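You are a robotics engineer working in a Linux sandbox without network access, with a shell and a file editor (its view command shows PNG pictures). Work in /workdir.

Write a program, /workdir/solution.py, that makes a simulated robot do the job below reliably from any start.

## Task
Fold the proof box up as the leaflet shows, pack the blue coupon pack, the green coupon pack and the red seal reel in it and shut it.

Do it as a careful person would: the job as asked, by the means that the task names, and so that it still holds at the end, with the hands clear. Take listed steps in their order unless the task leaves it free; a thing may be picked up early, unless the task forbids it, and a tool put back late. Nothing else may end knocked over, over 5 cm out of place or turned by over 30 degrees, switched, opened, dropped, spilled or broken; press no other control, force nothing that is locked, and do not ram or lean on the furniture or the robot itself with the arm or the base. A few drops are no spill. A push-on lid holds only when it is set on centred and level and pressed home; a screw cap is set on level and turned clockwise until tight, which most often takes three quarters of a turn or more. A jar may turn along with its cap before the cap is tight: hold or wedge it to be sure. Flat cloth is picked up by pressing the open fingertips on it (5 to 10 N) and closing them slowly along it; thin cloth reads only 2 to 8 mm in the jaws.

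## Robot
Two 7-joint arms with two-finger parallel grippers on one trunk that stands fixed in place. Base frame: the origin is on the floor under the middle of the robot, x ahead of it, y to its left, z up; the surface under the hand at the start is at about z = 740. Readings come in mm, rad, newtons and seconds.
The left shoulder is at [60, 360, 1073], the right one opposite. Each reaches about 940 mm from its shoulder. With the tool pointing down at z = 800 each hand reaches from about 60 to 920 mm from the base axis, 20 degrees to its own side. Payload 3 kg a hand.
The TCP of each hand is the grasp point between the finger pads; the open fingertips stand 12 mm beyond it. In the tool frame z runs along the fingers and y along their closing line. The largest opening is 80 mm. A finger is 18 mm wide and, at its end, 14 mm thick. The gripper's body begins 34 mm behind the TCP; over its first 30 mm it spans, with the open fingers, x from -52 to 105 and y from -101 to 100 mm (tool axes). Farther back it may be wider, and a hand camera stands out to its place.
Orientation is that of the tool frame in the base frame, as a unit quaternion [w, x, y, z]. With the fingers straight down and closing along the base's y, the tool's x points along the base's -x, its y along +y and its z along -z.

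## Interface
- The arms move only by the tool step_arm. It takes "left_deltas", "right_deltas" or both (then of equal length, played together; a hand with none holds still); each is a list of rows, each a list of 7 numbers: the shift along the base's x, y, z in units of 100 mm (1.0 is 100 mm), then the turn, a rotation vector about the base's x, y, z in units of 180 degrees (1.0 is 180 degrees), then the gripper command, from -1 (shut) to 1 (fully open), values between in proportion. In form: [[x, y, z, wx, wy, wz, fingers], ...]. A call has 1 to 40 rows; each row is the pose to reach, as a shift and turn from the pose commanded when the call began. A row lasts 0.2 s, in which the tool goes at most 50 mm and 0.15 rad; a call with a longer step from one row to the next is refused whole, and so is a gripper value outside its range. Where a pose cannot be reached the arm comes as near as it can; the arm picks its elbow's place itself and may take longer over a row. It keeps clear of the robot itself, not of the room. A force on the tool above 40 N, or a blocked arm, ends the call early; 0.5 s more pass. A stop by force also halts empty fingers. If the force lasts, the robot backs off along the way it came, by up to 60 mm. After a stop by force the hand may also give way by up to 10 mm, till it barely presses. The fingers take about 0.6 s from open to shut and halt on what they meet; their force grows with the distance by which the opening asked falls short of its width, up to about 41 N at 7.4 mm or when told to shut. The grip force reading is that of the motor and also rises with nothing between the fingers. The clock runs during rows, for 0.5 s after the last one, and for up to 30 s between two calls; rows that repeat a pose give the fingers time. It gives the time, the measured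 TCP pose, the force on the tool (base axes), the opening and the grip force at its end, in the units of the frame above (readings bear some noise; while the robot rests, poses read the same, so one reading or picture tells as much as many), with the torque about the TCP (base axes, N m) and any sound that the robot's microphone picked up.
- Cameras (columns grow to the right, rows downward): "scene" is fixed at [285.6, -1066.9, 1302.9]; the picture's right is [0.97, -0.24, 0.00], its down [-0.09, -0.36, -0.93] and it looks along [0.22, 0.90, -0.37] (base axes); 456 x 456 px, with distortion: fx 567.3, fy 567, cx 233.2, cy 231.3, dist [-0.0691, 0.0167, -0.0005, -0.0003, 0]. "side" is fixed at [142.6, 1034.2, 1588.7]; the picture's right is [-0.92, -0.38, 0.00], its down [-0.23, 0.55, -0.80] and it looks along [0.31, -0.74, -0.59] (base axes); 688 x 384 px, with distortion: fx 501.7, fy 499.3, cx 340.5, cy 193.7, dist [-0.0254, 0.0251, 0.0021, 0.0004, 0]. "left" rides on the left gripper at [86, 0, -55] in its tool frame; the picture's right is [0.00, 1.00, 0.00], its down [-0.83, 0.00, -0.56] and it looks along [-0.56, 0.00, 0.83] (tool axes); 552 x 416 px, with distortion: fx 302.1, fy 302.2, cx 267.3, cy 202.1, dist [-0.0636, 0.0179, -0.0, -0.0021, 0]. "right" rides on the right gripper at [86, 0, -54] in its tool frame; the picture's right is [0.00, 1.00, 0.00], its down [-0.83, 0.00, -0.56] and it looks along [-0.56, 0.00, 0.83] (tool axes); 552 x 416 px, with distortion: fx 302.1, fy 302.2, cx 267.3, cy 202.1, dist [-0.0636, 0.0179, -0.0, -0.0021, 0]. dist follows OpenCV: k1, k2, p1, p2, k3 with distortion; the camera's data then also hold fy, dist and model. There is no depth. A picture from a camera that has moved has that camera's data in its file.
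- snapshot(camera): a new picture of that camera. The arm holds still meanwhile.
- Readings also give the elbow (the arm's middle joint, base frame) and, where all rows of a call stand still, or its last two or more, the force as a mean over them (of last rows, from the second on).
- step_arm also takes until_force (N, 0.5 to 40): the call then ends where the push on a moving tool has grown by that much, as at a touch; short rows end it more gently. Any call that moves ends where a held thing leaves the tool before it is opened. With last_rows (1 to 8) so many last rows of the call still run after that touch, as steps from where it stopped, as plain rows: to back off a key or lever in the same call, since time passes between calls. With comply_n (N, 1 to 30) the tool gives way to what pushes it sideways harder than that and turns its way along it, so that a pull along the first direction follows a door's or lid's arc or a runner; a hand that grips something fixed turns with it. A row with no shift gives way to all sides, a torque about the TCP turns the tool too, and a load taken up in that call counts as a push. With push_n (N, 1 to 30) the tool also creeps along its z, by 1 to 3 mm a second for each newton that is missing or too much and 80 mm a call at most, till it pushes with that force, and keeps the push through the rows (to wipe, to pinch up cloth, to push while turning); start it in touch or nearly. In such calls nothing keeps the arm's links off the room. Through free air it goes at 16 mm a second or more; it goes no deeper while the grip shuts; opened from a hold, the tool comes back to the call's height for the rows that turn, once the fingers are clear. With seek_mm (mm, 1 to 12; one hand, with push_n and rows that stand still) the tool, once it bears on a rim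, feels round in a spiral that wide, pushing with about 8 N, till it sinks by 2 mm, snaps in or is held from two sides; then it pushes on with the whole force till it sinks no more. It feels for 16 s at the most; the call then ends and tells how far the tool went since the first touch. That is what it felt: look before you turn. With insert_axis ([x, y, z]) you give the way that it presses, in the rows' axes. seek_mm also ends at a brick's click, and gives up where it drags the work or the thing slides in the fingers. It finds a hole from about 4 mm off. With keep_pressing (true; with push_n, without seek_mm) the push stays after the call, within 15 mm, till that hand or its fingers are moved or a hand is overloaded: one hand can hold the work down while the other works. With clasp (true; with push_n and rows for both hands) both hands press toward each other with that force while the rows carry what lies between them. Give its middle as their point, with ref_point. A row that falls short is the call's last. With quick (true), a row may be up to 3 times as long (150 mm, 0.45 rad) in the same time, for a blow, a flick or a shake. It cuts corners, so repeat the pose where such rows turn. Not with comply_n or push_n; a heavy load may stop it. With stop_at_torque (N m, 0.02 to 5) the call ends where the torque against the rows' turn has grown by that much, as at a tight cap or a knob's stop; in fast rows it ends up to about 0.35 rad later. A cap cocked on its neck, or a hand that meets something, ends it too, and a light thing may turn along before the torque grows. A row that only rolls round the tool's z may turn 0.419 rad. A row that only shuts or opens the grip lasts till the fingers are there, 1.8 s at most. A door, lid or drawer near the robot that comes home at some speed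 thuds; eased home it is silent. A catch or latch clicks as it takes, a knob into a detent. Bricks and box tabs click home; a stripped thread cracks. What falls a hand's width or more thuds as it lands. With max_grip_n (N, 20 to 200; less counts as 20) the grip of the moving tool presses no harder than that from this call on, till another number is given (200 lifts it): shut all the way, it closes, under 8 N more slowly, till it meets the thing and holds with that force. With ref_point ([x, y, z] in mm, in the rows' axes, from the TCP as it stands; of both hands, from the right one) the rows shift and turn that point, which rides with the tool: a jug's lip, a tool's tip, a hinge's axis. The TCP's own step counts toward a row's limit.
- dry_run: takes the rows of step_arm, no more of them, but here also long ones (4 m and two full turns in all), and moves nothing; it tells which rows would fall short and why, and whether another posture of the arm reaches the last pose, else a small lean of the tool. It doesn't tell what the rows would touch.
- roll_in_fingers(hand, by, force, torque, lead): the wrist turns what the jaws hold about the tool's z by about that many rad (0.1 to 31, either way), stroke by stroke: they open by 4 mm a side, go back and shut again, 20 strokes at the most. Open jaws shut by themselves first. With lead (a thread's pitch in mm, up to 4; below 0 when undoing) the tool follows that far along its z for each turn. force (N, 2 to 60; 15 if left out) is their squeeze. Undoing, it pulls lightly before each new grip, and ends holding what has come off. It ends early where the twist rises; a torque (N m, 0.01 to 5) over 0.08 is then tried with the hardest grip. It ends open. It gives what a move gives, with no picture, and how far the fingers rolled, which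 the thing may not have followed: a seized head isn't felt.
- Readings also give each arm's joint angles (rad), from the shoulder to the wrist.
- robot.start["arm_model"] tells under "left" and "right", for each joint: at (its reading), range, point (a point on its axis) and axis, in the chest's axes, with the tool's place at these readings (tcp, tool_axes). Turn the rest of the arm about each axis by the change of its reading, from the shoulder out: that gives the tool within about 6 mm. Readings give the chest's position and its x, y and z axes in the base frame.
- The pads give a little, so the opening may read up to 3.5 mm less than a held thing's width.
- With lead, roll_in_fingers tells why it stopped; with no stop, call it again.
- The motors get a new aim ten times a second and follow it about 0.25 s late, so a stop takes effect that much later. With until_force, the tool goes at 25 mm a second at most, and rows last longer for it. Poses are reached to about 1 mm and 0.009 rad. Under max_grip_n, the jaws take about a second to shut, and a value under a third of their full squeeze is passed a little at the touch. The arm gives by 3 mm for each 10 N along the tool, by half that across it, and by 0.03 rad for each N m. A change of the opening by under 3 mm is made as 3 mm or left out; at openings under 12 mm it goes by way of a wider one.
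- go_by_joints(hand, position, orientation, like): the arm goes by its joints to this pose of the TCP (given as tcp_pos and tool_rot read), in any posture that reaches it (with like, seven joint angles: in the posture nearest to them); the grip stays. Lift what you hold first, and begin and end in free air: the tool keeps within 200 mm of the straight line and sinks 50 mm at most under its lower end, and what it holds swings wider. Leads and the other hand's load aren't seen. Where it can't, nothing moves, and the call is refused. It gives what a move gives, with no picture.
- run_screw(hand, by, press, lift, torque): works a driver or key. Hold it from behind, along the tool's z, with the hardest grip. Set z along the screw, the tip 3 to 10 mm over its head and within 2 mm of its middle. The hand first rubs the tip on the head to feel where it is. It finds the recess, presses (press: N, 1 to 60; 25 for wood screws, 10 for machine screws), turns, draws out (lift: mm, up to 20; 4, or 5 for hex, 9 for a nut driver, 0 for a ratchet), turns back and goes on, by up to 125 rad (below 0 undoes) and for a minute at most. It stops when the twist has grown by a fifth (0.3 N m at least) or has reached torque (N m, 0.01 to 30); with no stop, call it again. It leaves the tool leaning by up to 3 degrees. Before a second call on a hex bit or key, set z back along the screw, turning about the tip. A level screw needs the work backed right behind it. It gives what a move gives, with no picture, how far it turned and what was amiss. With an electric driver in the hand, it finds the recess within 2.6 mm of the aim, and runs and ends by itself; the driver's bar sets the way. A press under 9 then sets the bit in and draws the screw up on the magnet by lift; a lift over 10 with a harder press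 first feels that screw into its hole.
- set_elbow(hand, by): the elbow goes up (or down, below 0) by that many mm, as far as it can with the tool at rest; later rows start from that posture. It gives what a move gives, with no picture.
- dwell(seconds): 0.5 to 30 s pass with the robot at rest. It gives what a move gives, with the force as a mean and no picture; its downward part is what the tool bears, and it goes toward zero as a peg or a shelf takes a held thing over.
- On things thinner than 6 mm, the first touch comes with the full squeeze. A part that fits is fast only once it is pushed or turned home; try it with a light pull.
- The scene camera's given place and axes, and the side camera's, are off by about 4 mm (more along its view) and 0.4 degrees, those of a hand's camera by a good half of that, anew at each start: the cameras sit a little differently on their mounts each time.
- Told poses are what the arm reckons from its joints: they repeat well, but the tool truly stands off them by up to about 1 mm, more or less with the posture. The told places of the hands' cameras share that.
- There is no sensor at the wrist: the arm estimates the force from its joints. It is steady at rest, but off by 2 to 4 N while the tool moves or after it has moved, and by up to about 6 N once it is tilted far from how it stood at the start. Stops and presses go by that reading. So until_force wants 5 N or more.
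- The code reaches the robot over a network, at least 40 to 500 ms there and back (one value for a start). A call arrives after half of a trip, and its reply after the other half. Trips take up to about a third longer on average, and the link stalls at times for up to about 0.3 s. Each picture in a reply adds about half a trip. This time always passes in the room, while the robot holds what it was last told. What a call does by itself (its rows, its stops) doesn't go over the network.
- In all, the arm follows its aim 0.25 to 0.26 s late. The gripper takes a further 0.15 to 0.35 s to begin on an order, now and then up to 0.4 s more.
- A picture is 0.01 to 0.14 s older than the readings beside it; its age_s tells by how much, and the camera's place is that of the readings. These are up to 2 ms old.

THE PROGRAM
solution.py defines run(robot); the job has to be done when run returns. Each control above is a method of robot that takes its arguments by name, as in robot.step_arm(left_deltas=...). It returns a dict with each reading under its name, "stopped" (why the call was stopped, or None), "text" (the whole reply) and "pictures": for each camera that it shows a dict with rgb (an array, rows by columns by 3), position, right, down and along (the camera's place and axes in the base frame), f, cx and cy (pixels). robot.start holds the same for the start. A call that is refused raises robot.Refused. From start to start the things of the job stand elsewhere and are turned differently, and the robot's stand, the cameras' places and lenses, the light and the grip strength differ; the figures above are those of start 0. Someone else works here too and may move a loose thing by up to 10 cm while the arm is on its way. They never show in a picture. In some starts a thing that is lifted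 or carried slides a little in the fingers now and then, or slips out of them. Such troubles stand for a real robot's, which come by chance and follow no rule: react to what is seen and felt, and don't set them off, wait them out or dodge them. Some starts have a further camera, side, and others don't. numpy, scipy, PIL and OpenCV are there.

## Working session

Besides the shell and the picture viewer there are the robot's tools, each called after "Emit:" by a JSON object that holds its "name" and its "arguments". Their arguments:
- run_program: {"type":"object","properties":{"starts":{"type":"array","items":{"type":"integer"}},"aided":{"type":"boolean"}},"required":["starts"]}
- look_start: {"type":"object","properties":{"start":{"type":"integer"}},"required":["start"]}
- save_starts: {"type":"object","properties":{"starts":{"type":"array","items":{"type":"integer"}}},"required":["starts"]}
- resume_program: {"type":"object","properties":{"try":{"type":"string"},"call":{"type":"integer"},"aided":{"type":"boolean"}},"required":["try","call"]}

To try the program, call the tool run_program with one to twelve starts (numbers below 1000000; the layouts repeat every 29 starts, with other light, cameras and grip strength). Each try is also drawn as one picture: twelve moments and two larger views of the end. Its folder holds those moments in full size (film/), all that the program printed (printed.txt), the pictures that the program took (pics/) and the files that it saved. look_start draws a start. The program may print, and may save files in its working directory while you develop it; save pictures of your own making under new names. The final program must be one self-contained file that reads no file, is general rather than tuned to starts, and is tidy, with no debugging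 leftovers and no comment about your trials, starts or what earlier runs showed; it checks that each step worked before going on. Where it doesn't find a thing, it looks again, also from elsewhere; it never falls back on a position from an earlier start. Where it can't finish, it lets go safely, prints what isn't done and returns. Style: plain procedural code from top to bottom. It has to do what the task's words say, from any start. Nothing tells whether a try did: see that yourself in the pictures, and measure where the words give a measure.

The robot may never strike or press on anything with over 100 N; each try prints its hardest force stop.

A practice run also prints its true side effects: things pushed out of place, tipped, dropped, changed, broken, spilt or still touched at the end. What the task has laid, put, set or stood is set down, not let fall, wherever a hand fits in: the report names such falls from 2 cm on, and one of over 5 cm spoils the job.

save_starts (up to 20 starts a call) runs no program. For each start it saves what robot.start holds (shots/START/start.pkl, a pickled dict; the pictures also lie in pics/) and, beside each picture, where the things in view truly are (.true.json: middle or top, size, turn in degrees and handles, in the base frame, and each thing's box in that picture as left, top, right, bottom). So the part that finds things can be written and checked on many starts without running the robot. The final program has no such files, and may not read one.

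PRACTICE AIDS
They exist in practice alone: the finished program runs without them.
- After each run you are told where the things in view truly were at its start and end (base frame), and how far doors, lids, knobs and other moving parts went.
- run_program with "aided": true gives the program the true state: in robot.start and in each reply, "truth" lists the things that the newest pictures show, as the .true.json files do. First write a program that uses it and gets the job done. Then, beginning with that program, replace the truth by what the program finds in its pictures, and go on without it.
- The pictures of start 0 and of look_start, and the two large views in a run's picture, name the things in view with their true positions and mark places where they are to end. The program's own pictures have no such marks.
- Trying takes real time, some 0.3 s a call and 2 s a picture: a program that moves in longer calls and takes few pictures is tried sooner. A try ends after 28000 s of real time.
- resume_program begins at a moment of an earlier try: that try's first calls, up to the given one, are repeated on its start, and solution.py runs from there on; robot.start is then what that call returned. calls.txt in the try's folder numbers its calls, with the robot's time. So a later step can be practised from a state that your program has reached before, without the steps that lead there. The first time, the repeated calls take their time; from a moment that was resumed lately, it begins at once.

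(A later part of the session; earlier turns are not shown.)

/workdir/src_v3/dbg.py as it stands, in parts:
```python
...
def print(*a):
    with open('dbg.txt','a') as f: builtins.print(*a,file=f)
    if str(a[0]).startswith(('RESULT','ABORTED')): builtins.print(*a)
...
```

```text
truly, parts that move: proof box left front ear turns from 90 (shut) to 0 (open) degrees: -0 at the start, -17.2 to 142.3 on the way, 89.6 at the end; proof box left side turns from 90 (shut) to 0 (open) degrees: 0 at the start, 0 to 142.2 on the way, 89.2 at the end; proof box lid flap turns from 90 (shut) to 0 (open) degrees: 0 at the start, 0 to 116.8 on the way, 86.8 at the end; proof box front wall turns from 90 (shut) to 0 (open) degrees: -0 at the start, -0 to 91.7 on the way, 89.4 at the end; proof box wall top turns from 90 (shut) to 0 (open) degrees: -0 at the start, -0 to 97.7 on the way, 89.5 at the end; proof box inner wall turns from 90 (shut) to 0 (open) degrees: -0 at the start, -0 to 108.4 on the way, 89.7 at the end; proof box right lid wing turns from 90 (shut) to 0 (open) degrees: 0 at the start, 0 to 151.9 on the way, 89.1 at the end; proof box lid turns from 90 (shut) to 0 (open) degrees: -0 at the start, -0.2 to 92.9 on the way, 92.8 at the end
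The box is folded, packed and shut.

start 179: the program ran to its end; ended at 921 s after 473 calls; force stops 0; side effects: none; picture: runs/139_start179/film.png
truly, at the start (base frame, mm): proof box middle [540.0, -49.0, 741.0], turned -14.0 degrees; blue coupon pack middle [476.0, 323.0, 750.0], turned -54.0 degrees; proof box inside top [540.0, -47.0, 743.0], turned -14.0 degrees; green coupon pack middle [622.0, 365.0, 750.0], turned 65.0 degrees; red seal reel middle [596.0, -350.0, 751.0], turned -109.0 degrees; proof box lid flap middle [617.0, 258.0, 741.0], turned to 0.0 degrees (shut 90.0, open 0.0); proof box right front ear middle [624.0, -186.0, 741.0], turned to -0.0 degrees (shut 90.0, open 0.0); proof box lid middle [593.0, 161.0, 741.0], turned to 0.0 degrees (shut 90.0, open 0.0); proof box left lid wing middle [491.0, 190.0, 741.0], turned to 0.0 degrees (shut 90.0, open 0.0); proof box right side middle [652.0, -77.0, 741.0], turned to 0.0 degrees (shut 90.0, open 0.0); proof box front wall middle [512.0, -156.0, 741.0], turned to -0.0 degrees (shut 90.0, open 0.0); proof box wall top middle [506.0, -183.0, 741.0], turned to -0.0 degrees (shut 90.0, open 0.0); proof box right lid wing middle [696.0, 138.0, 741.0], turned to 0.0 degrees (shut 90.0, open 0.0); proof box inner wall middle [499.0, -209.0, 741.0], turned to 0.0 degrees (shut 90.0, open 0.0); proof box back wall middle [567.0, 58.0, 741.0], turned to -0.0 degrees (shut 90.0, open 0.0); proof box right back ear middle [679.0, 29.0, 741.0], turned to 0.0 degrees (shut 90.0, open 0.0)
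truly, at the end (base frame, mm): proof box middle [570.0, -116.0, 741.0], turned 0.0 degrees; blue coupon pack middle [587.0, -73.0, 753.0], turned 1.0 degrees; proof box inside top [570.0, -115.0, 743.0], turned 0.0 degrees; green coupon pack middle [597.0, -142.0, 753.0], turned 180.0 degrees; red seal reel middle [518.0, -134.0, 754.0], turned -111.0 degrees; proof box wall top middle [570.0, -200.0, 790.0], turned to 89.2 degrees (shut 90.0, open 0.0); proof box lid middle [570.0, -109.0, 789.0], turned to 92.7 degrees (shut 90.0, open 0.0); proof box lid flap middle [570.0, -192.0, 770.0], turned to 86.8 degrees (shut 90.0, open 0.0); proof box inner wall middle [570.0, -196.0, 766.0], turned to 89.9 degrees (shut 90.0, open 0.0); proof box front wall middle [570.0, -203.0, 766.0], turned to 89.4 degrees (shut 90.0, open 0.0); proof box right front ear middle [633.0, -200.0, 766.0], turned to 89.6 degrees (shut 90.0, open 0.0); proof box right lid wing middle [657.0, -112.0, 771.0], turned to 89.5 degrees (shut 90.0, open 0.0); proof box left front ear middle [508.0, -200.0, 766.0], turned to 89.6 degrees (shut 90.0, open 0.0); proof box right side middle [662.0, -116.0, 766.0], turned to 89.2 degrees (shut 90.0, open 0.0); proof box left lid wing middle [482.0, -113.0, 771.0], turned to 88.0 degrees (shut 90.0, open 0.0); proof box left side middle [478.0, -117.0, 766.0], turned to 89.2 degrees (shut 90.0, open 0.0)
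truly, parts that move: proof box lid flap turns from 90 (shut) to 0 (open) degrees: 0 at the start, 0 to 118.8 on the way, 86.8 at the end; proof box right front ear turns from 90 (shut) to 0 (open) degrees: -0 at the start, -27.5 to 145 on the way, 89.6 at the end; proof box lid turns from 90 (shut) to 0 (open) degrees: 0 at the start, -0.1 to 92.8 on the way, 92.7 at the end; proof box left lid wing turns from 90 (shut) to 0 (open) degrees: 0 at the start, 0 to 149.9 on the way, 88 at the end; proof box right side turns from 90 (shut) to 0 (open) degrees: 0 at the start, 0 to 146 on the way, 89.2 at the end; proof box front wall turns from 90 (shut) to 0 (open) degrees: -0 at the start, -0 to 90.9 on the way, 89.4 at the end; proof box wall top turns from 90 (shut) to 0 (open) degrees: -0 at the start, -0 to 97 on the way, 89.2 at the end; proof box right lid wing turns from 90 (shut) to 0 (open) degrees: 0 at the start, 0 to 152.8 on the way, 89.5 at the end
park blue coupon pack: the blue coupon pack has moved
The box is folded, packed and shut.

start 180: the program ran to its end; ended at 997 s after 514 calls; force stops 1, the hardest at 40 N; side effects: none; picture: runs/139_start180/film.png
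truly, at the start (base frame, mm): proof box middle [540.0, 8.0, 741.0], turned 28.0 degrees; blue coupon pack middle [487.0, 380.0, 750.0], turned -107.0 degrees; proof box inside top [540.0, 9.0, 743.0], turned 28.0 degrees; green coupon pack middle [756.0, 292.0, 750.0], turned -65.0 degrees; red seal reel middle [665.0, -329.0, 751.0], turned 101.0 degrees; proof box left front ear middle [492.0, -146.0, 741.0], turned to -0.0 degrees (shut 90.0, open 0.0); proof box front wall middle [593.0, -90.0, 741.0], turned to -0.0 degrees (shut 90.0, open 0.0); proof box wall top middle [606.0, -114.0, 741.0], turned to -0.0 degrees (shut 90.0, open 0.0); proof box left side middle [439.0, -48.0, 741.0], turned to 0.0 degrees (shut 90.0, open 0.0); proof box inner wall middle [619.0, -138.0, 741.0], turned to -0.0 degrees (shut 90.0, open 0.0); proof box right lid wing middle [529.0, 251.0, 741.0], turned to 0.0 degrees (shut 90.0, open 0.0); proof box right back ear middle [589.0, 159.0, 741.0], turned to 0.0 degrees (shut 90.0, open 0.0); proof box right front ear middle [695.0, -36.0, 741.0], turned to -0.0 degrees (shut 90.0, open 0.0); proof box lid middle [437.0, 198.0, 741.0], turned to -0.0 degrees (shut 90.0, open 0.0); proof box left back ear middle [386.0, 50.0, 741.0], turned to 0.0 degrees (shut 90.0, open 0.0); proof box lid flap middle [389.0, 287.0, 741.0], turned to 0.0 degrees (shut 90.0, open 0.0)
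truly, at the end (base frame, mm): proof box middle [564.0, -111.0, 741.0], turned 1.0 degrees; blue coupon pack middle [579.0, -68.0, 753.0], turned 1.0 degrees; proof box inside top [564.0, -109.0, 743.0], turned 1.0 degrees; green coupon pack middle [592.0, -138.0, 753.0], turned 2.0 degrees; red seal reel middle [513.0, -132.0, 754.0], turned 104.0 degrees; proof box wall top middle [566.0, -195.0, 790.0], turned to 88.6 degrees (shut 90.0, open 0.0); proof box lid middle [564.0, -104.0, 788.0], turned to 93.5 degrees (shut 90.0, open 0.0); proof box lid flap middle [565.0, -186.0, 767.0], turned to 86.1 degrees (shut 90.0, open 0.0); proof box inner wall middle [566.0, -191.0, 766.0], turned to 90.6 degrees (shut 90.0, open 0.0); proof box front wall middle [566.0, -198.0, 766.0], turned to 89.4 degrees (shut 90.0, open 0.0); proof box right front ear middle [628.0, -193.0, 766.0], turned to 89.6 degrees (shut 90.0, open 0.0); proof box left front ear middle [503.0, -196.0, 766.0], turned to 89.6 degrees (shut 90.0, open 0.0); proof box right lid wing middle [651.0, -105.0, 770.0], turned to 89.0 degrees (shut 90.0, open 0.0); proof box right side middle [655.0, -109.0, 766.0], turned to 89.4 degrees (shut 90.0, open 0.0); proof box left lid wing middle [476.0, -109.0, 770.0], turned to 89.1 degrees (shut 90.0, open 0.0); proof box left side middle [472.0, -113.0, 766.0], turned to 89.4 degrees (shut 90.0, open 0.0)
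truly, parts that move: proof box left front ear turns from 90 (shut) to 0 (open) degrees: -0 at the start, -22.6 to 141.8 on the way, 89.6 at the end; proof box front wall turns from 90 (shut) to 0 (open) degrees: -0 at the start, -0.1 to 92 on the way, 89.4 at the end; proof box wall top turns from 90 (shut) to 0 (open) degrees: -0 at the start, -0 to 97.2 on the way, 88.6 at the end; proof box left side turns from 90 (shut) to 0 (open) degrees: 0 at the start, 0 to 144.2 on the way, 89.4 at the end; proof box inner wall turns from 90 (shut) to 0 (open) degrees: -0 at the start, -0 to 107.4 on the way, 90.6 at the end; proof box right lid wing turns from 90 (shut) to 0 (open) degrees: 0 at the start, 0 to 151.7 on the way, 89 at the end; proof box right back ear turns from 90 (shut) to 0 (open) degrees: 0 at the start, -24.3 to 160.8 on the way, 89.5 at the end; proof box right front ear turns from 90 (shut) to 0 (open) degrees: -0 at the start, -24.3 to 142.1 on the way, 89.6 at the end
The box is folded, packed and shut.

start 181: the program ran to its end; ended at 777 s after 451 calls; force stops 0; side effects: none; picture: runs/139_start181/film.png
truly, at the start (base frame, mm): proof box middle [498.0, -153.0, 741.0], turned 30.0 degrees; blue coupon pack middle [459.0, 312.0, 750.0], turned 147.0 degrees; proof box inside top [497.0, -151.0, 743.0], turned 30.0 degrees; green coupon pack middle [710.0, 265.0, 750.0], turned -63.0 degrees; red seal reel middle [542.0, -433.0, 751.0], turned 127.0 degrees; proof box front wall middle [553.0, -249.0, 741.0], turned to -0.0 degrees (shut 90.0, open 0.0); proof box wall top middle [566.0, -273.0, 741.0], turned to -0.0 degrees (shut 90.0, open 0.0); proof box inner wall middle [580.0, -296.0, 741.0],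 turned to -0.0 degrees (shut 90.0, open 0.0); proof box left front ear middle [453.0, -308.0, 741.0], turned to -0.0 degrees (shut 90.0, open 0.0); proof box left side middle [398.0, -210.0, 741.0], turned to 0.0 degrees (shut 90.0, open 0.0); proof box right front ear middle [654.0, -193.0, 741.0], turned to -0.0 degrees (shut 90.0, open 0.0); proof box right lid wing middle [481.0, 90.0, 741.0], turned to 0.0 degrees (shut 90.0, open 0.0); proof box right side middle [599.0, -95.0, 741.0], turned to 0.0 degrees (shut 90.0, open 0.0); proof box right back ear middle [544.0, 0.0, 741.0], turned to 0.0 degrees (shut 90.0, open 0.0); proof box back wall middle [443.0, -56.0, 741.0], turned to -0.0 degrees (shut 90.0, open 0.0); proof box left back ear middle [343.0, -114.0, 741.0], turned to 0.0 degrees (shut 90.0, open 0.0)
truly, at the end (base frame, mm): proof box middle [511.0, -113.0, 741.0], turned 1.0 degrees; blue coupon pack middle [525.0, -71.0, 753.0], turned -179.0 degrees; proof box inside top [511.0, -111.0, 743.0], turned 1.0 degrees; green coupon pack middle [540.0, -140.0, 753.0], turned 1.0 degrees; red seal reel middle [458.0, -132.0, 754.0], turned 128.0 degrees; proof box wall top middle [513.0, -196.0, 790.0], turned to 89.4 degrees (shut 90.0, open 0.0); proof box lid middle [511.0, -106.0, 789.0], turned to 92.7 degrees (shut 90.0, open 0.0); proof box lid flap middle [513.0, -188.0, 770.0], turned to 86.9 degrees (shut 90.0, open 0.0); proof box inner wall middle [513.0, -192.0, 766.0], turned to 89.8 degrees (shut 90.0, open 0.0); proof box front wall middle [513.0, -200.0, 766.0], turned to 89.4 degrees (shut 90.0, open 0.0); proof box right front ear middle [575.0, -195.0, 766.0], turned to 89.6 degrees (shut 90.0, open 0.0); proof box right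 lid wing middle [598.0, -107.0, 771.0], turned to 89.3 degrees (shut 90.0, open 0.0); proof box left front ear middle [450.0, -197.0, 766.0], turned to 89.6 degrees (shut 90.0, open 0.0); proof box right side middle [603.0, -111.0, 766.0], turned to 89.2 degrees (shut 90.0, open 0.0); proof box left lid wing middle [424.0, -110.0, 771.0], turned to 88.4 degrees (shut 90.0, open 0.0); proof box left side middle [419.0, -114.0, 766.0], turned to 89.2 degrees (shut 90.0, open 0.0)
truly, parts that move: proof box front wall turns from 90 (shut) to 0 (open) degrees: -0 at the start, -0 to 91.2 on the way, 89.4 at the end; proof box wall top turns from 90 (shut) to 0 (open) degrees: -0 at the start, -0 to 97.1 on the way, 89.4 at the end; proof box inner wall turns from 90 (shut) to 0 (open) degrees: -0 at the start, -0 to 108.6 on the way, 89.8 at the end; proof box left front ear turns from 90 (shut) to 0 (open) degrees: -0 at the start, -22.2 to 143.3 on the way, 89.6 at the end; proof box left side turns from 90 (shut) to 0 (open) degrees: 0 at the start, 0 to 144.1 on the way, 89.2 at the end; proof box right front ear turns from 90 (shut) to 0 (open) degrees: -0 at the start, -27.9 to 144.4 on the way, 89.6 at the end; proof box right lid wing turns from 90 (shut) to 0 (open) degrees: 0 at the start, 0 to 152.5 on the way, 89.3 at the end; proof box right side turns from 90 (shut) to 0 (open) degrees: 0 at the start, 0 to 146.2 on the way, 89.2 at the end
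The box is folded, packed and shut.

start 182: the program ran to its end; ended at 846 s after 469 calls; force stops 0; side effects: none; picture: runs/139_start182/film.png
truly, at the start (base frame, mm): proof box middle [451.0, -193.0, 741.0], turned -6.0 degrees; blue coupon pack middle [640.0, 175.0, 750.0], turned -11.0 degrees; proof box inside top [451.0, -192.0, 743.0], turned -6.0 degrees; green coupon pack middle [509.0, 319.0, 750.0], turned -132.0 degrees; red seal reel middle [323.0, -419.0, 751.0], turned -43.0 degrees; proof box front wall middle [439.0, -304.0, 741.0], turned to -0.0 degrees (shut 90.0, open 0.0); proof box wall top middle [436.0, -331.0, 741.0], turned to -0.0 degrees (shut 90.0, open 0.0); proof box inner wall middle [433.0, -358.0, 741.0], turned to 0.0 degrees (shut 90.0, open 0.0); proof box right front ear middle [554.0, -318.0, 741.0], turned to -0.0 degrees (shut 90.0, open 0.0); proof box left front ear middle [324.0, -293.0, 741.0], turned to -0.0 degrees (shut 90.0, open 0.0); proof box right side middle [566.0, -206.0, 741.0], turned to 0.0 degrees (shut 90.0, open 0.0); proof box left side middle [336.0, -181.0, 741.0], turned to 0.0 degrees (shut 90.0, open 0.0); proof box back wall middle [463.0, -83.0, 741.0], turned to -0.0 degrees (shut 90.0, open 0.0); leaflet middle [736.0, -192.0, 873.0], turned -98.0 degrees; proof box right back ear middle [578.0, -96.0, 741.0], turned to 0.0 degrees (shut 90.0, open 0.0); proof box lid flap middle [485.0, 122.0, 741.0], turned to 0.0 degrees (shut 90.0, open 0.0)
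truly, at the end (base frame, mm): proof box middle [446.0, -110.0, 741.0], turned 0.0 degrees; blue coupon pack middle [461.0, -67.0, 753.0], turned 0.0 degrees; proof box inside top [446.0, -108.0, 743.0], turned 0.0 degrees; green coupon pack middle [472.0, -138.0, 753.0], turned 180.0 degrees; red seal reel middle [390.0, -129.0, 754.0], turned -40.0 degrees; proof box wall top middle [445.0, -194.0, 790.0], turned to 89.2 degrees (shut 90.0, open 0.0); proof box lid middle [446.0, -103.0, 789.0], turned to 92.7 degrees (shut 90.0, open 0.0); proof box lid flap middle [445.0, -185.0, 770.0], turned to 86.9 degrees (shut 90.0, open 0.0); proof box inner wall middle [445.0, -190.0, 766.0], turned to 90.0 degrees (shut 90.0, open 0.0); proof box front wall middle [445.0, -197.0, 766.0], turned to 89.4 degrees (shut 90.0, open 0.0); proof box right front ear middle [508.0, -194.0, 766.0], turned to 89.6 degrees (shut 90.0, open 0.0); proof box right lid wing middle [533.0, -106.0, 771.0], turned to 89.1 degrees (shut 90.0, open 0.0); proof box left front ear middle [383.0, -193.0, 766.0], turned to 89.6 degrees (shut 90.0, open 0.0); proof box right side middle [537.0, -110.0, 766.0], turned to 89.2 degrees (shut 90.0, open 0.0); proof box left lid wing middle [358.0, -106.0, 771.0], turned to 88.7 degrees (shut 90.0, open 0.0); proof box left side middle [354.0, -110.0, 766.0], turned to 89.2 degrees (shut 90.0, open 0.0)
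truly, parts that move: proof box front wall turns from 90 (shut) to 0 (open) degrees: -0 at the start, -0 to 91.2 on the way, 89.4 at the end; proof box wall top turns from 90 (shut) to 0 (open) degrees: -0 at the start, -0 to 97.3 on the way, 89.2 at the end; proof box inner wall turns from 90 (shut) to 0 (open) degrees: 0 at the start, 0 to 109.9 on the way, 90 at the end; proof box right front ear turns from 90 (shut) to 0 (open) degrees: -0 at the start, -27.9 to 143.8 on the way, 89.6 at the end; proof box left front ear turns from 90 (shut) to 0 (open) degrees: -0 at the start, -23.6 to 142.4 on the way, 89.6 at the end; proof box right side turns from 90 (shut) to 0 (open) degrees: 0 at the start, 0 to 146.5 on the way, 89.2 at the end; proof box left side turns from 90 (shut) to 0 (open) degrees: 0 at the start, 0 to 144.6 on the way, 89.2 at the end; proof box back wall turns from 90 (shut) to 0 (open) degrees: -0 at the start, -0.5 to 90.6 on the way, 87.3 at the end
The box is folded, packed and shut.

start 183: the program ran to its end; ended at 773 s after 461 calls; force stops 0; side effects: none; picture: runs/139_start183/film.png
truly, at the start (base frame, mm): proof box middle [449.0, -12.0, 741.0], turned -20.0 degrees; blue coupon pack middle [780.0, 338.0, 750.0], turned -168.0 degrees; proof box inside top [449.0, -10.0, 743.0], turned -20.0 degrees; green coupon pack middle [512.0, 357.0, 750.0], turned -8.0 degrees; red seal reel middle [530.0, -259.0, 751.0], turned -112.0 degrees; proof box left lid wing middle [425.0, 230.0, 741.0], turned to 0.0 degrees (shut 90.0, open 0.0); proof box lid flap middle [558.0, 286.0, 741.0], turned to 0.0 degrees (shut 90.0, open 0.0); proof box lid middle [523.0, 191.0, 741.0], turned to 0.0 degrees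 (shut 90.0, open 0.0); proof box left back ear middle [378.0, 131.0, 741.0], turned to 0.0 degrees (shut 90.0, open 0.0); proof box back wall middle [487.0, 92.0, 741.0], turned to -0.0 degrees (shut 90.0, open 0.0); proof box right lid wing middle [624.0, 158.0, 741.0], turned to 0.0 degrees (shut 90.0, open 0.0); proof box right front ear middle [519.0, -157.0, 741.0], turned to -0.0 degrees (shut 90.0, open 0.0); leaflet middle [800.0, 2.0, 873.0], turned -80.0 degrees; proof box right side middle [558.0, -52.0, 741.0], turned to 0.0 degrees (shut 90.0, open 0.0); proof box right back ear middle [595.0, 52.0, 741.0], turned to 0.0 degrees (shut 90.0, open 0.0); proof box left side middle [340.0, 28.0, 741.0], turned to 0.0 degrees (shut 90.0, open 0.0)
truly, at the end (base frame, mm): proof box middle [472.0, -133.0, 741.0], turned -6.0 degrees; blue coupon pack middle [508.0, -85.0, 753.0], turned -179.0 degrees; proof box inside top [472.0, -131.0, 743.0], turned -6.0 degrees; green coupon pack middle [497.0, -163.0, 753.0], turned -6.0 degrees; red seal reel middle [417.0, -146.0, 754.0], turned -118.0 degrees; proof box wall top middle [463.0, -216.0, 790.0], turned to 90.1 degrees (shut 90.0, open 0.0); proof box lid middle [473.0, -126.0, 789.0], turned to 92.8 degrees (shut 90.0, open 0.0); proof box lid flap middle [464.0, -208.0, 770.0], turned to 86.8 degrees (shut 90.0, open 0.0); proof box inner wall middle [464.0, -212.0, 766.0], turned to 89.1 degrees (shut 90.0, open 0.0); proof box right lid wing middle [559.0, -138.0, 771.0], turned to 88.7 degrees (shut 90.0, open 0.0); proof box right front ear middle [525.0, -222.0, 766.0], turned to 89.6 degrees (shut 90.0, open 0.0); proof box front wall middle [463.0, -219.0, 766.0], turned to 89.4 degrees (shut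 90.0, open 0.0); proof box right side middle [563.0, -142.0, 766.0], turned to 89.5 degrees (shut 90.0, open 0.0); proof box left front ear middle [401.0, -209.0, 766.0], turned to 89.6 degrees (shut 90.0, open 0.0); proof box left lid wing middle [385.0, -120.0, 771.0], turned to 88.2 degrees (shut 90.0, open 0.0); proof box right back ear middle [545.0, -57.0, 766.0], turned to 89.4 degrees (shut 90.0, open 0.0)
truly, parts that move: proof box left lid wing turns from 90 (shut) to 0 (open) degrees: 0 at the start, 0 to 151 on the way, 88.2 at the end; proof box lid flap turns from 90 (shut) to 0 (open) degrees: 0 at the start, 0 to 118.6 on the way, 86.8 at the end; proof box lid turns from 90 (shut) to 0 (open) degrees: 0 at the start, -0.2 to 92.8 on the way, 92.8 at the end; proof box left back ear turns from 90 (shut) to 0 (open) degrees: 0 at the start, -23.7 to 162.2 on the way, 89.4 at the end; proof box back wall turns from 90 (shut) to 0 (open) degrees: -0 at the start, -0.3 to 90.5 on the way, 87.4 at the end; proof box right lid wing turns from 90 (shut) to 0 (open) degrees: 0 at the start, 0 to 152 on the way, 88.7 at the end; proof box right front ear turns from 90 (shut) to 0 (open) degrees: -0 at the start, -22.8 to 143.8 on the way, 89.6 at the end; proof box right side turns from 90 (shut) to 0 (open) degrees: 0 at the start, 0 to 144.3 on the way, 89.5 at the end
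The box is folded, packed and shut.

start 184: the program ran to its end; ended at 911 s after 489 calls; force stops 0; side effects: none; picture: runs/139_start184/film.png
truly, at the start (base frame, mm): proof box middle [547.0, 122.0, 741.0], turned -171.0 degrees; blue coupon pack middle [454.0, 400.0, 750.0], turned -104.0 degrees; proof box inside top [547.0, 120.0, 743.0], turned -171.0 degrees; green coupon pack middle [602.0, 393.0, 750.0], turned -20.0 degrees; red seal reel middle [532.0, -312.0, 751.0], turned 80.0 degrees; proof box inner wall middle [522.0, 285.0, 741.0], turned to 0.0 degrees (shut 90.0, open 0.0); proof box wall top middle [526.0, 258.0, 741.0], turned to -0.0 degrees (shut 90.0, open 0.0); proof box front wall middle [530.0, 231.0, 741.0], turned to -0.0 degrees (shut 90.0, open 0.0); proof box right front ear middle [416.0, 215.0, 741.0], turned to -0.0 degrees (shut 90.0, open 0.0); proof box left front ear middle [644.0, 250.0, 741.0], turned to -0.0 degrees (shut 90.0, open 0.0); proof box lid middle [579.0, -92.0, 741.0], turned to 0.0 degrees (shut 90.0, open 0.0); proof box right lid wing middle [475.0, -111.0, 741.0], turned to 0.0 degrees (shut 90.0, open 0.0); proof box lid flap middle [594.0, -192.0, 741.0], turned to 0.0 degrees (shut 90.0, open 0.0); proof box back wall middle [563.0, 12.0, 741.0], turned to -0.0 degrees (shut 90.0, open 0.0); proof box right side middle [432.0, 104.0, 741.0], turned to 0.0 degrees (shut 90.0, open 0.0); proof box right back ear middle [449.0, -5.0, 741.0], turned to 0.0 degrees (shut 90.0, open 0.0)
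truly, at the end (base frame, mm): proof box middle [510.0, 118.0, 741.0], turned -178.0 degrees; blue coupon pack middle [527.0, 78.0, 753.0], turned 1.0 degrees; proof box inside top [510.0, 116.0, 743.0], turned -178.0 degrees; green coupon pack middle [536.0, 147.0, 753.0], turned 1.0 degrees; red seal reel middle [456.0, 134.0, 754.0], turned 82.0 degrees; proof box wall top middle [507.0, 201.0, 790.0], turned to 89.5 degrees (shut 90.0, open 0.0); proof box lid middle [510.0, 111.0, 790.0], turned to 92.6 degrees (shut 90.0, open 0.0); proof box lid flap middle [507.0, 193.0, 770.0], turned to 86.9 degrees (shut 90.0, open 0.0); proof box inner wall middle [507.0, 198.0, 766.0], turned to 89.7 degrees (shut 90.0, open 0.0); proof box front wall middle [507.0, 205.0, 766.0], turned to 89.4 degrees (shut 90.0, open 0.0); proof box left front ear middle [569.0, 204.0, 766.0], turned to 89.6 degrees (shut 90.0, open 0.0); proof box left lid wing middle [598.0, 117.0, 771.0], turned to 88.6 degrees (shut 90.0, open 0.0); proof box left side middle [602.0, 122.0, 766.0], turned to 89.2 degrees (shut 90.0, open 0.0); proof box right front ear middle [444.0, 199.0, 766.0], turned to 89.6 degrees (shut 90.0, open 0.0); proof box right lid wing middle [423.0, 110.0, 771.0], turned to 88.4 degrees (shut 90.0, open 0.0); proof box right side middle [418.0, 114.0, 766.0], turned to 89.2 degrees (shut 90.0, open 0.0)
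truly, parts that move: proof box inner wall turns from 90 (shut) to 0 (open) degrees: 0 at the start, 0 to 110.1 on the way, 89.7 at the end; proof box wall top turns from 90 (shut) to 0 (open) degrees: -0 at the start, -0 to 97.3 on the way, 89.5 at the end; proof box front wall turns from 90 (shut) to 0 (open) degrees: -0 at the start, -0 to 91.3 on the way, 89.4 at the end; proof box right front ear turns from 90 (shut) to 0 (open) degrees: -0 at the start, -18.6 to 143.3 on the way, 89.6 at the end; proof box left front ear turns from 90 (shut) to 0 (open) degrees: -0 at the start, -27.9 to 143.7 on the way, 89.6 at the end; proof box lid turns from 90 (shut) to 0 (open) degrees: 0 at the start, -0.2 to 92.7 on the way, 92.6 at the end; proof box right lid wing turns from 90 (shut) to 0 (open) degrees: 0 at the start, 0 to 151.2 on the way, 88.4 at the end; proof box lid flap turns from 90 (shut) to 0 (open) degrees: 0 at the start, 0 to 116.9 on the way, 86.9 at the end
park blue coupon pack: the blue coupon pack has moved
park blue coupon pack: the fingers did not get round the blue coupon pack
The box is folded, packed and shut.

start 185: the program ran to its end; ended at 799 s after 444 calls; force stops 0; side effects: none; picture: runs/139_start185/film.png
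truly, at the start (base frame, mm): proof box middle [628.0, -116.0, 741.0], turned 0.0 degrees; blue coupon pack middle [494.0, 314.0, 750.0], turned -9.0 degrees; proof box inside top [628.0, -114.0, 743.0], turned 0.0 degrees; green coupon pack middle [624.0, 422.0, 750.0], turned 106.0 degrees; red seal reel middle [526.0, -359.0, 751.0], turned -50.0 degrees; proof box left lid wing middle [523.0, 104.0, 741.0], turned to 0.0 degrees (shut 90.0, open 0.0); proof box front wall middle [628.0, -226.0, 741.0], turned to -0.0 degrees (shut 90.0, open 0.0); proof box lid flap middle [629.0, 202.0, 741.0], turned to 0.0 degrees (shut 90.0, open 0.0); proof box wall top middle [627.0, -254.0, 741.0], turned to -0.0 degrees (shut 90.0, open 0.0); proof box left front ear middle [512.0, -228.0, 741.0], turned to -0.0 degrees (shut 90.0, open 0.0); proof box lid middle [628.0, 101.0, 741.0], turned to 0.0 degrees (shut 90.0, open 0.0); proof box inner wall middle [627.0, -281.0, 741.0], turned to 0.0 degrees (shut 90.0, open 0.0); proof box left side middle [512.0, -115.0, 741.0], turned to 0.0 degrees (shut 90.0, open 0.0); proof box left back ear middle [513.0, -5.0, 741.0], turned to 0.0 degrees (shut 90.0, open 0.0); proof box right front ear middle [743.0, -228.0, 741.0], turned to -0.0 degrees (shut 90.0, open 0.0); proof box back wall middle [628.0, -5.0, 741.0], turned to -0.0 degrees (shut 90.0, open 0.0)
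truly, at the end (base frame, mm): proof box middle [567.0, -117.0, 741.0], turned 1.0 degrees; blue coupon pack middle [580.0, -74.0, 753.0], turned 1.0 degrees; proof box inside top [567.0, -116.0, 743.0], turned 1.0 degrees; green coupon pack middle [597.0, -144.0, 753.0], turned -179.0 degrees; red seal reel middle [514.0, -136.0, 754.0], turned -50.0 degrees; proof box wall top middle [568.0, -201.0, 790.0], turned to 87.5 degrees (shut 90.0, open 0.0); proof box lid middle [567.0, -110.0, 789.0], turned to 92.6 degrees (shut 90.0, open 0.0); proof box lid flap middle [568.0, -193.0, 770.0], turned to 86.9 degrees (shut 90.0, open 0.0); proof box inner wall middle [568.0, -197.0, 766.0], turned to 91.6 degrees (shut 90.0, open 0.0); proof box front wall middle [568.0, -204.0, 766.0], turned to 89.4 degrees (shut 90.0, open 0.0); proof box right front ear middle [631.0, -200.0, 766.0], turned to 89.6 degrees (shut 90.0, open 0.0); proof box right lid wing middle [654.0, -112.0, 771.0], turned to 88.9 degrees (shut 90.0, open 0.0); proof box left front ear middle [506.0, -202.0, 766.0], turned to 89.6 degrees (shut 90.0, open 0.0); proof box right side middle [659.0, -116.0, 766.0], turned to 89.2 degrees (shut 90.0, open 0.0); proof box left lid wing middle [480.0, -114.0, 771.0], turned to 88.3 degrees (shut 90.0, open 0.0); proof box left side middle [475.0, -119.0, 766.0], turned to 89.2 degrees (shut 90.0, open 0.0)
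truly, parts that move: proof box left lid wing turns from 90 (shut) to 0 (open) degrees: 0 at the start, 0 to 151 on the way, 88.3 at the end; proof box front wall turns from 90 (shut) to 0 (open) degrees: -0 at the start, -0 to 91.7 on the way, 89.4 at the end; proof box lid flap turns from 90 (shut) to 0 (open) degrees: 0 at the start, 0 to 117.6 on the way, 86.9 at the end; proof box wall top turns from 90 (shut) to 0 (open) degrees: -0 at the start, -0 to 97.2 on the way, 87.5 at the end; proof box left front ear turns from 90 (shut) to 0 (open) degrees: -0 at the start, -17.3 to 143.2 on the way, 89.6 at the end; proof box lid turns from 90 (shut) to 0 (open) degrees: 0 at the start, -0.4 to 92.6 on the way, 92.6 at the end; proof box inner wall turns from 90 (shut) to 0 (open) degrees: 0 at the start, 0 to 108.5 on the way, 91.6 at the end; proof box left side turns from 90 (shut) to 0 (open) degrees: 0 at the start, 0 to 142.3 on the way, 89.2 at the end
The box is folded, packed and shut.

start 186: the program ran to its end; ended at 788 s after 431 calls; force stops 0; side effects: none; picture: runs/139_start186/film.png
truly, at the start (base frame, mm): proof box middle [548.0, -133.0, 741.0], turned 24.0 degrees; blue coupon pack middle [536.0, 328.0, 750.0], turned 10.0 degrees; proof box inside top [547.0, -132.0, 743.0], turned 24.0 degrees; green coupon pack middle [809.0, 259.0, 750.0], turned 40.0 degrees; red seal reel middle [561.0, -519.0, 751.0], turned -153.0 degrees; proof box left front ear middle [488.0, -283.0, 741.0], turned to -0.0 degrees (shut 90.0, open 0.0); proof box inner wall middle [615.0, -284.0, 741.0], turned to -0.0 degrees (shut 90.0, open 0.0); proof box wall top middle [604.0, -259.0, 741.0], turned to -0.0 degrees (shut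 90.0, open 0.0); proof box front wall middle [593.0, -234.0, 741.0], turned to -0.0 degrees (shut 90.0, open 0.0); proof box lid flap middle [419.0, 157.0, 741.0], turned to 0.0 degrees (shut 90.0, open 0.0); proof box left side middle [442.0, -180.0, 741.0], turned to 0.0 degrees (shut 90.0, open 0.0); proof box right lid wing middle [555.0, 110.0, 741.0], turned to 0.0 degrees (shut 90.0, open 0.0); proof box lid middle [460.0, 65.0, 741.0], turned to -0.0 degrees (shut 90.0, open 0.0); proof box right front ear middle [699.0, -189.0, 741.0], turned to -0.0 degrees (shut 90.0, open 0.0); proof box left lid wing middle [362.0, 25.0, 741.0], turned to 0.0 degrees (shut 90.0, open 0.0); proof box right side middle [653.0, -86.0, 741.0], turned to 0.0 degrees (shut 90.0, open 0.0)
truly, at the end (base frame, mm): proof box middle [568.0, -114.0, 741.0], turned 2.0 degrees; blue coupon pack middle [583.0, -70.0, 753.0], turned 3.0 degrees; proof box inside top [568.0, -112.0, 743.0], turned 2.0 degrees; green coupon pack middle [600.0, -140.0, 753.0], turned 3.0 degrees; red seal reel middle [516.0, -137.0, 754.0], turned -151.0 degrees; proof box lid middle [568.0, -106.0, 789.0], turned to 92.7 degrees (shut 90.0, open 0.0); proof box left lid wing middle [481.0, -113.0, 771.0], turned to 88.6 degrees (shut 90.0, open 0.0); proof box left back ear middle [500.0, -33.0, 766.0], turned to 89.4 degrees (shut 90.0, open 0.0); proof box left side middle [477.0, -117.0, 766.0], turned to 89.2 degrees (shut 90.0, open 0.0); proof box back wall middle [565.0, -26.0, 766.0], turned to 87.3 degrees (shut 90.0, open 0.0); proof box wall top middle [572.0, -197.0, 790.0], turned to 89.8 degrees (shut 90.0, open 0.0); proof box left front ear middle [509.0, -200.0, 766.0], turned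 to 89.6 degrees (shut 90.0, open 0.0); proof box lid flap middle [572.0, -189.0, 770.0], turned to 86.9 degrees (shut 90.0, open 0.0); proof box right back ear middle [629.0, -27.0, 766.0], turned to 89.4 degrees (shut 90.0, open 0.0); proof box inner wall middle [572.0, -193.0, 766.0], turned to 89.4 degrees (shut 90.0, open 0.0); proof box front wall middle [572.0, -200.0, 766.0], turned to 89.4 degrees (shut 90.0, open 0.0)
truly, parts that move: proof box left front ear turns from 90 (shut) to 0 (open) degrees: -0 at the start, -24 to 146.9 on the way, 89.6 at the end; proof box inner wall turns from 90 (shut) to 0 (open) degrees: -0 at the start, -0 to 110.2 on the way, 89.4 at the end; proof box wall top turns from 90 (shut) to 0 (open) degrees: -0 at the start, -0 to 97.7 on the way, 89.8 at the end; proof box front wall turns from 90 (shut) to 0 (open) degrees: -0 at the start, -0 to 90.9 on the way, 89.4 at the end; proof box lid flap turns from 90 (shut) to 0 (open) degrees: 0 at the start, 0 to 117.9 on the way, 86.9 at the end; proof box left side turns from 90 (shut) to 0 (open) degrees: 0 at the start, 0 to 144.7 on the way, 89.2 at the end; proof box right lid wing turns from 90 (shut) to 0 (open) degrees: 0 at the start, 0 to 152.1 on the way, 88.8 at the end; proof box lid turns from 90 (shut) to 0 (open) degrees: -0 at the start, -0.2 to 92.7 on the way, 92.7 at the end
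The box is folded, packed and shut.

start 187: the program ran to its end; ended at 880 s after 463 calls; force stops 0; side effects: none; picture: runs/139_start187/film.png
truly, at the start (base frame, mm): proof box middle [529.0, 58.0, 741.0], turned -32.0 degrees; blue coupon pack middle [503.0, 404.0, 750.0], turned -140.0 degrees; proof box inside top [530.0, 59.0, 743.0], turned -32.0 degrees; green coupon pack middle [721.0, 444.0, 750.0], turned 40.0 degrees; red seal reel middle [553.0, -217.0, 751.0], turned 156.0 degrees; proof box front wall middle [469.0, -36.0, 741.0], turned to -0.0 degrees (shut 90.0, open 0.0); proof box wall top middle [455.0, -59.0, 741.0], turned to -0.0 degrees (shut 90.0, open 0.0); proof box inner wall middle [440.0, -82.0, 741.0], turned to 0.0 degrees (shut 90.0, open 0.0); proof box right front ear middle [566.0, -99.0, 741.0], turned to -0.0 degrees (shut 90.0, open 0.0); proof box left front ear middle [371.0, 25.0, 741.0], turned to -0.0 degrees (shut 90.0, open 0.0); proof box right side middle [626.0, -4.0, 741.0], turned to 0.0 degrees (shut 90.0, open 0.0); proof box left side middle [431.0, 120.0, 741.0], turned to 0.0 degrees (shut 90.0, open 0.0); proof box left lid wing middle [557.0, 299.0, 741.0], turned to 0.0 degrees (shut 90.0, open 0.0); proof box left back ear middle [490.0, 212.0, 741.0], turned to 0.0 degrees (shut 90.0, open 0.0); proof box back wall middle [588.0, 151.0, 741.0], turned to -0.0 degrees (shut 90.0, open 0.0); proof box right back ear middle [685.0, 89.0, 741.0], turned to 0.0 degrees (shut 90.0, open 0.0)
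truly, at the end (base frame, mm): proof box middle [501.0, -116.0, 741.0], turned -4.0 degrees; blue coupon pack middle [518.0, -73.0, 753.0], turned 176.0 degrees; proof box inside top [501.0, -114.0, 743.0], turned -4.0 degrees; red seal reel middle [447.0, -130.0, 754.0], turned 152.0 degrees; proof box wall top middle [495.0, -199.0, 790.0], turned to 88.6 degrees (shut 90.0, open 0.0); proof box lid middle [501.0, -108.0, 790.0], turned to 92.6 degrees (shut 90.0, open 0.0); proof box lid flap middle [495.0, -191.0, 770.0], turned to 87.0 degrees (shut 90.0, open 0.0); proof box inner wall middle [495.0, -195.0, 766.0], turned to 90.5 degrees (shut 90.0, open 0.0); proof box front wall middle [494.0, -202.0, 766.0], turned to 89.4 degrees (shut 90.0, open 0.0); proof box right front ear middle [557.0, -203.0, 766.0], turned to 89.6 degrees (shut 90.0, open 0.0); proof box right lid wing middle [588.0, -118.0, 771.0], turned to 89.0 degrees (shut 90.0, open 0.0); proof box right side middle [592.0, -122.0, 766.0], turned to 89.2 degrees (shut 90.0, open 0.0); proof box left front ear middle [432.0, -194.0, 766.0], turned to 89.6 degrees (shut 90.0, open 0.0); proof box left lid wing middle [414.0, -105.0, 771.0], turned to 88.5 degrees (shut 90.0, open 0.0); proof box left side middle [409.0, -109.0, 766.0], turned to 89.2 degrees (shut 90.0, open 0.0); proof box back wall middle [507.0, -28.0, 766.0], turned to 87.3 degrees (shut 90.0, open 0.0)
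truly, parts that move: proof box front wall turns from 90 (shut) to 0 (open) degrees: -0 at the start, -0 to 91.5 on the way, 89.4 at the end; proof box wall top turns from 90 (shut) to 0 (open) degrees: -0 at the start, -0 to 97.3 on the way, 88.6 at the end; proof box inner wall turns from 90 (shut) to 0 (open) degrees: 0 at the start, 0 to 110 on the way, 90.5 at the end; proof box right front ear turns from 90 (shut) to 0 (open) degrees: -0 at the start, -27 to 143.3 on the way, 89.6 at the end; proof box left front ear turns from 90 (shut) to 0 (open) degrees: -0 at the start, -20.3 to 143.8 on the way, 89.6 at the end; proof box right side turns from 90 (shut) to 0 (open) degrees: 0 at the start, 0 to 145.8 on the way, 89.2 at the end; proof box left side turns from 90 (shut) to 0 (open) degrees: 0 at the start, 0 to 143.3 on the way, 89.2 at the end; proof box left lid wing turns from 90 (shut) to 0 (open) degrees: 0 at the start, 0 to 150.7 on the way, 88.5 at the end
The box is folded, packed and shut.
```

```bash
cd /workdir && ls runs/139_start183 runs/139_start183/pics | tail -32 | tr '\n' ' '; cat runs/139_start183/printed.txt; tail -95 runs/139_start183/calls.txt | cut -c1-150 | head -70
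```

```text
448_left.json 448_left.png 452_left.json 452_left.png 453_right.json 453_right.png 455_left.json 455_left.png 456_right.json 456_right.png 460_right.json 460_right.png 462_right.json 462_right.png 473_right.json 473_right.png 476_left.json 476_left.png 477_right.json 477_right.png 488_left.json 488_left.png 489_right.json 489_right.png 491_left.json 491_left.png 492_right.json 492_right.png 512_left.json 512_left.png 513_right.json 513_right.png The box is folded, packed and shut.
367 604.5 s step_arm
368 605.6 s step_arm
369 606.9 s step_arm
370 608.5 s step_arm
371 610.2 s step_arm
372 613.2 s step_arm
373 616.4 s step_arm
374 616.5 s snapshot
375 617.5 s step_arm
376 620.5 s step_arm
377 624.5 s step_arm
378 624.6 s snapshot
379 624.8 s snapshot
380 626.2 s step_arm
381 626.3 s snapshot
382 626.4 s snapshot
383 629.6 s step_arm
384 633.0 s step_arm
385 633.1 s snapshot
386 635.3 s step_arm
387 635.4 s snapshot
388 636.7 s step_arm
389 638.3 s step_arm
390 640.5 s step_arm
391 642.0 s step_arm
392 646.7 s step_arm
393 647.7 s step_arm
394 651.3 s step_arm
395 652.9 s step_arm
396 654.5 s step_arm
397 657.3 s step_arm
398 660.5 s step_arm
399 660.6 s snapshot
400 662.2 s step_arm
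401 665.3 s step_arm
402 668.5 s step_arm
403 668.6 s snapshot
404 668.7 s snapshot
405 670.1 s step_arm
406 670.2 s snapshot
407 670.6 s snapshot
408 673.6 s step_arm
409 675.8 s step_arm
410 676.0 s snapshot
411 678.2 s step_arm
412 678.3 s snapshot
413 679.8 s step_arm
414 681.4 s step_arm
415 683.9 s step_arm
416 685.1 s step_arm
417 687.9 s step_arm
418 688.7 s step_arm
419 692.2 s step_arm
420 693.6 s step_arm
421 695.2 s step_arm
422 697.1 s step_arm
423 697.2 s snapshot
424 698.0 s step_arm
425 701.6 s step_arm
426 701.7 s snapshot
427 701.9 s snapshot
428 705.5 s step_arm
429 706.7 s step_arm
430 707.7 s step_arm
431 709.4 s step_arm
432 710.6 s step_arm
433 712.4 s step_arm
434 714.2 s step_arm
435 716.6 s step_arm
436 719.1 s step_arm
```

```bash
cd /workdir && python3 dev/m.py 6 0.42 139_183:-30..-1
```

```text
(875, 1392, 3) 29
```

View /workdir/dev/a.png

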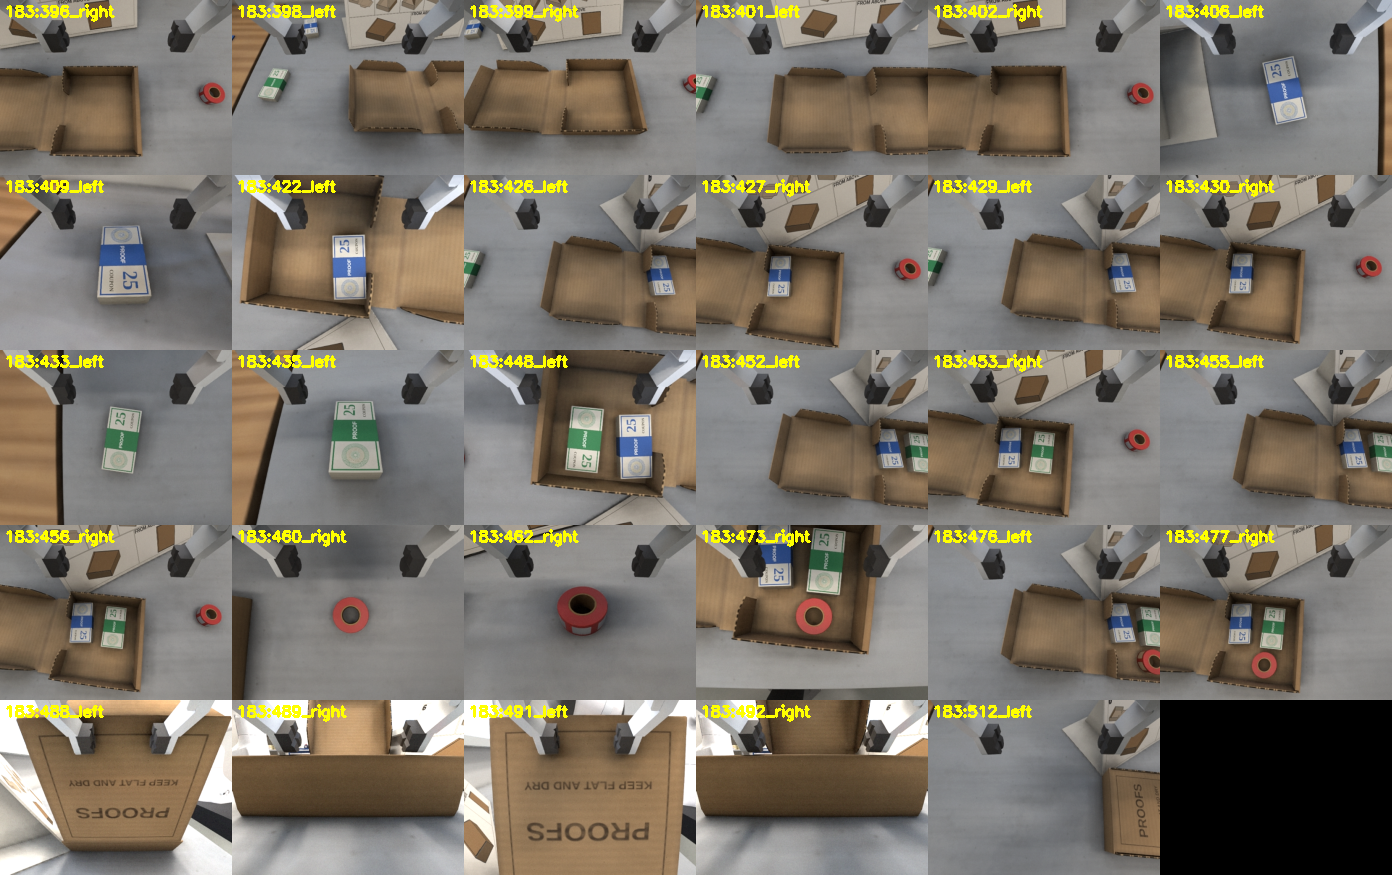

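```bash
cd /workdir && ls runs/139_start183/film; python3 - <<'EOF'
import cv2,glob,numpy as np
d='/workdir/runs/139_start183'
fs=sorted(glob.glob(d+'/film/*.png'))
ims=[cv2.imread(f) for f in (d+'/pics/000_scene.png',fs[-4],fs[-1])]
print([i.shape for i in ims])
h=456
cv2.imwrite('/workdir/dev/a.png',np.hstack([cv2.resize(i,(i.shape[1]*h//i.shape[0],h)) for i in ims]))
EOF
```

```text
00_0s.png
01_36s.png
02_59s.png
03_98s.png
04_143s.png
05_179s.png
06_254s.png
07_316s.png
08_435s.png
09_605s.png
10_671s.png
11_773s.png
[(456, 456, 3), (400, 640, 3), (400, 640, 3)]
```

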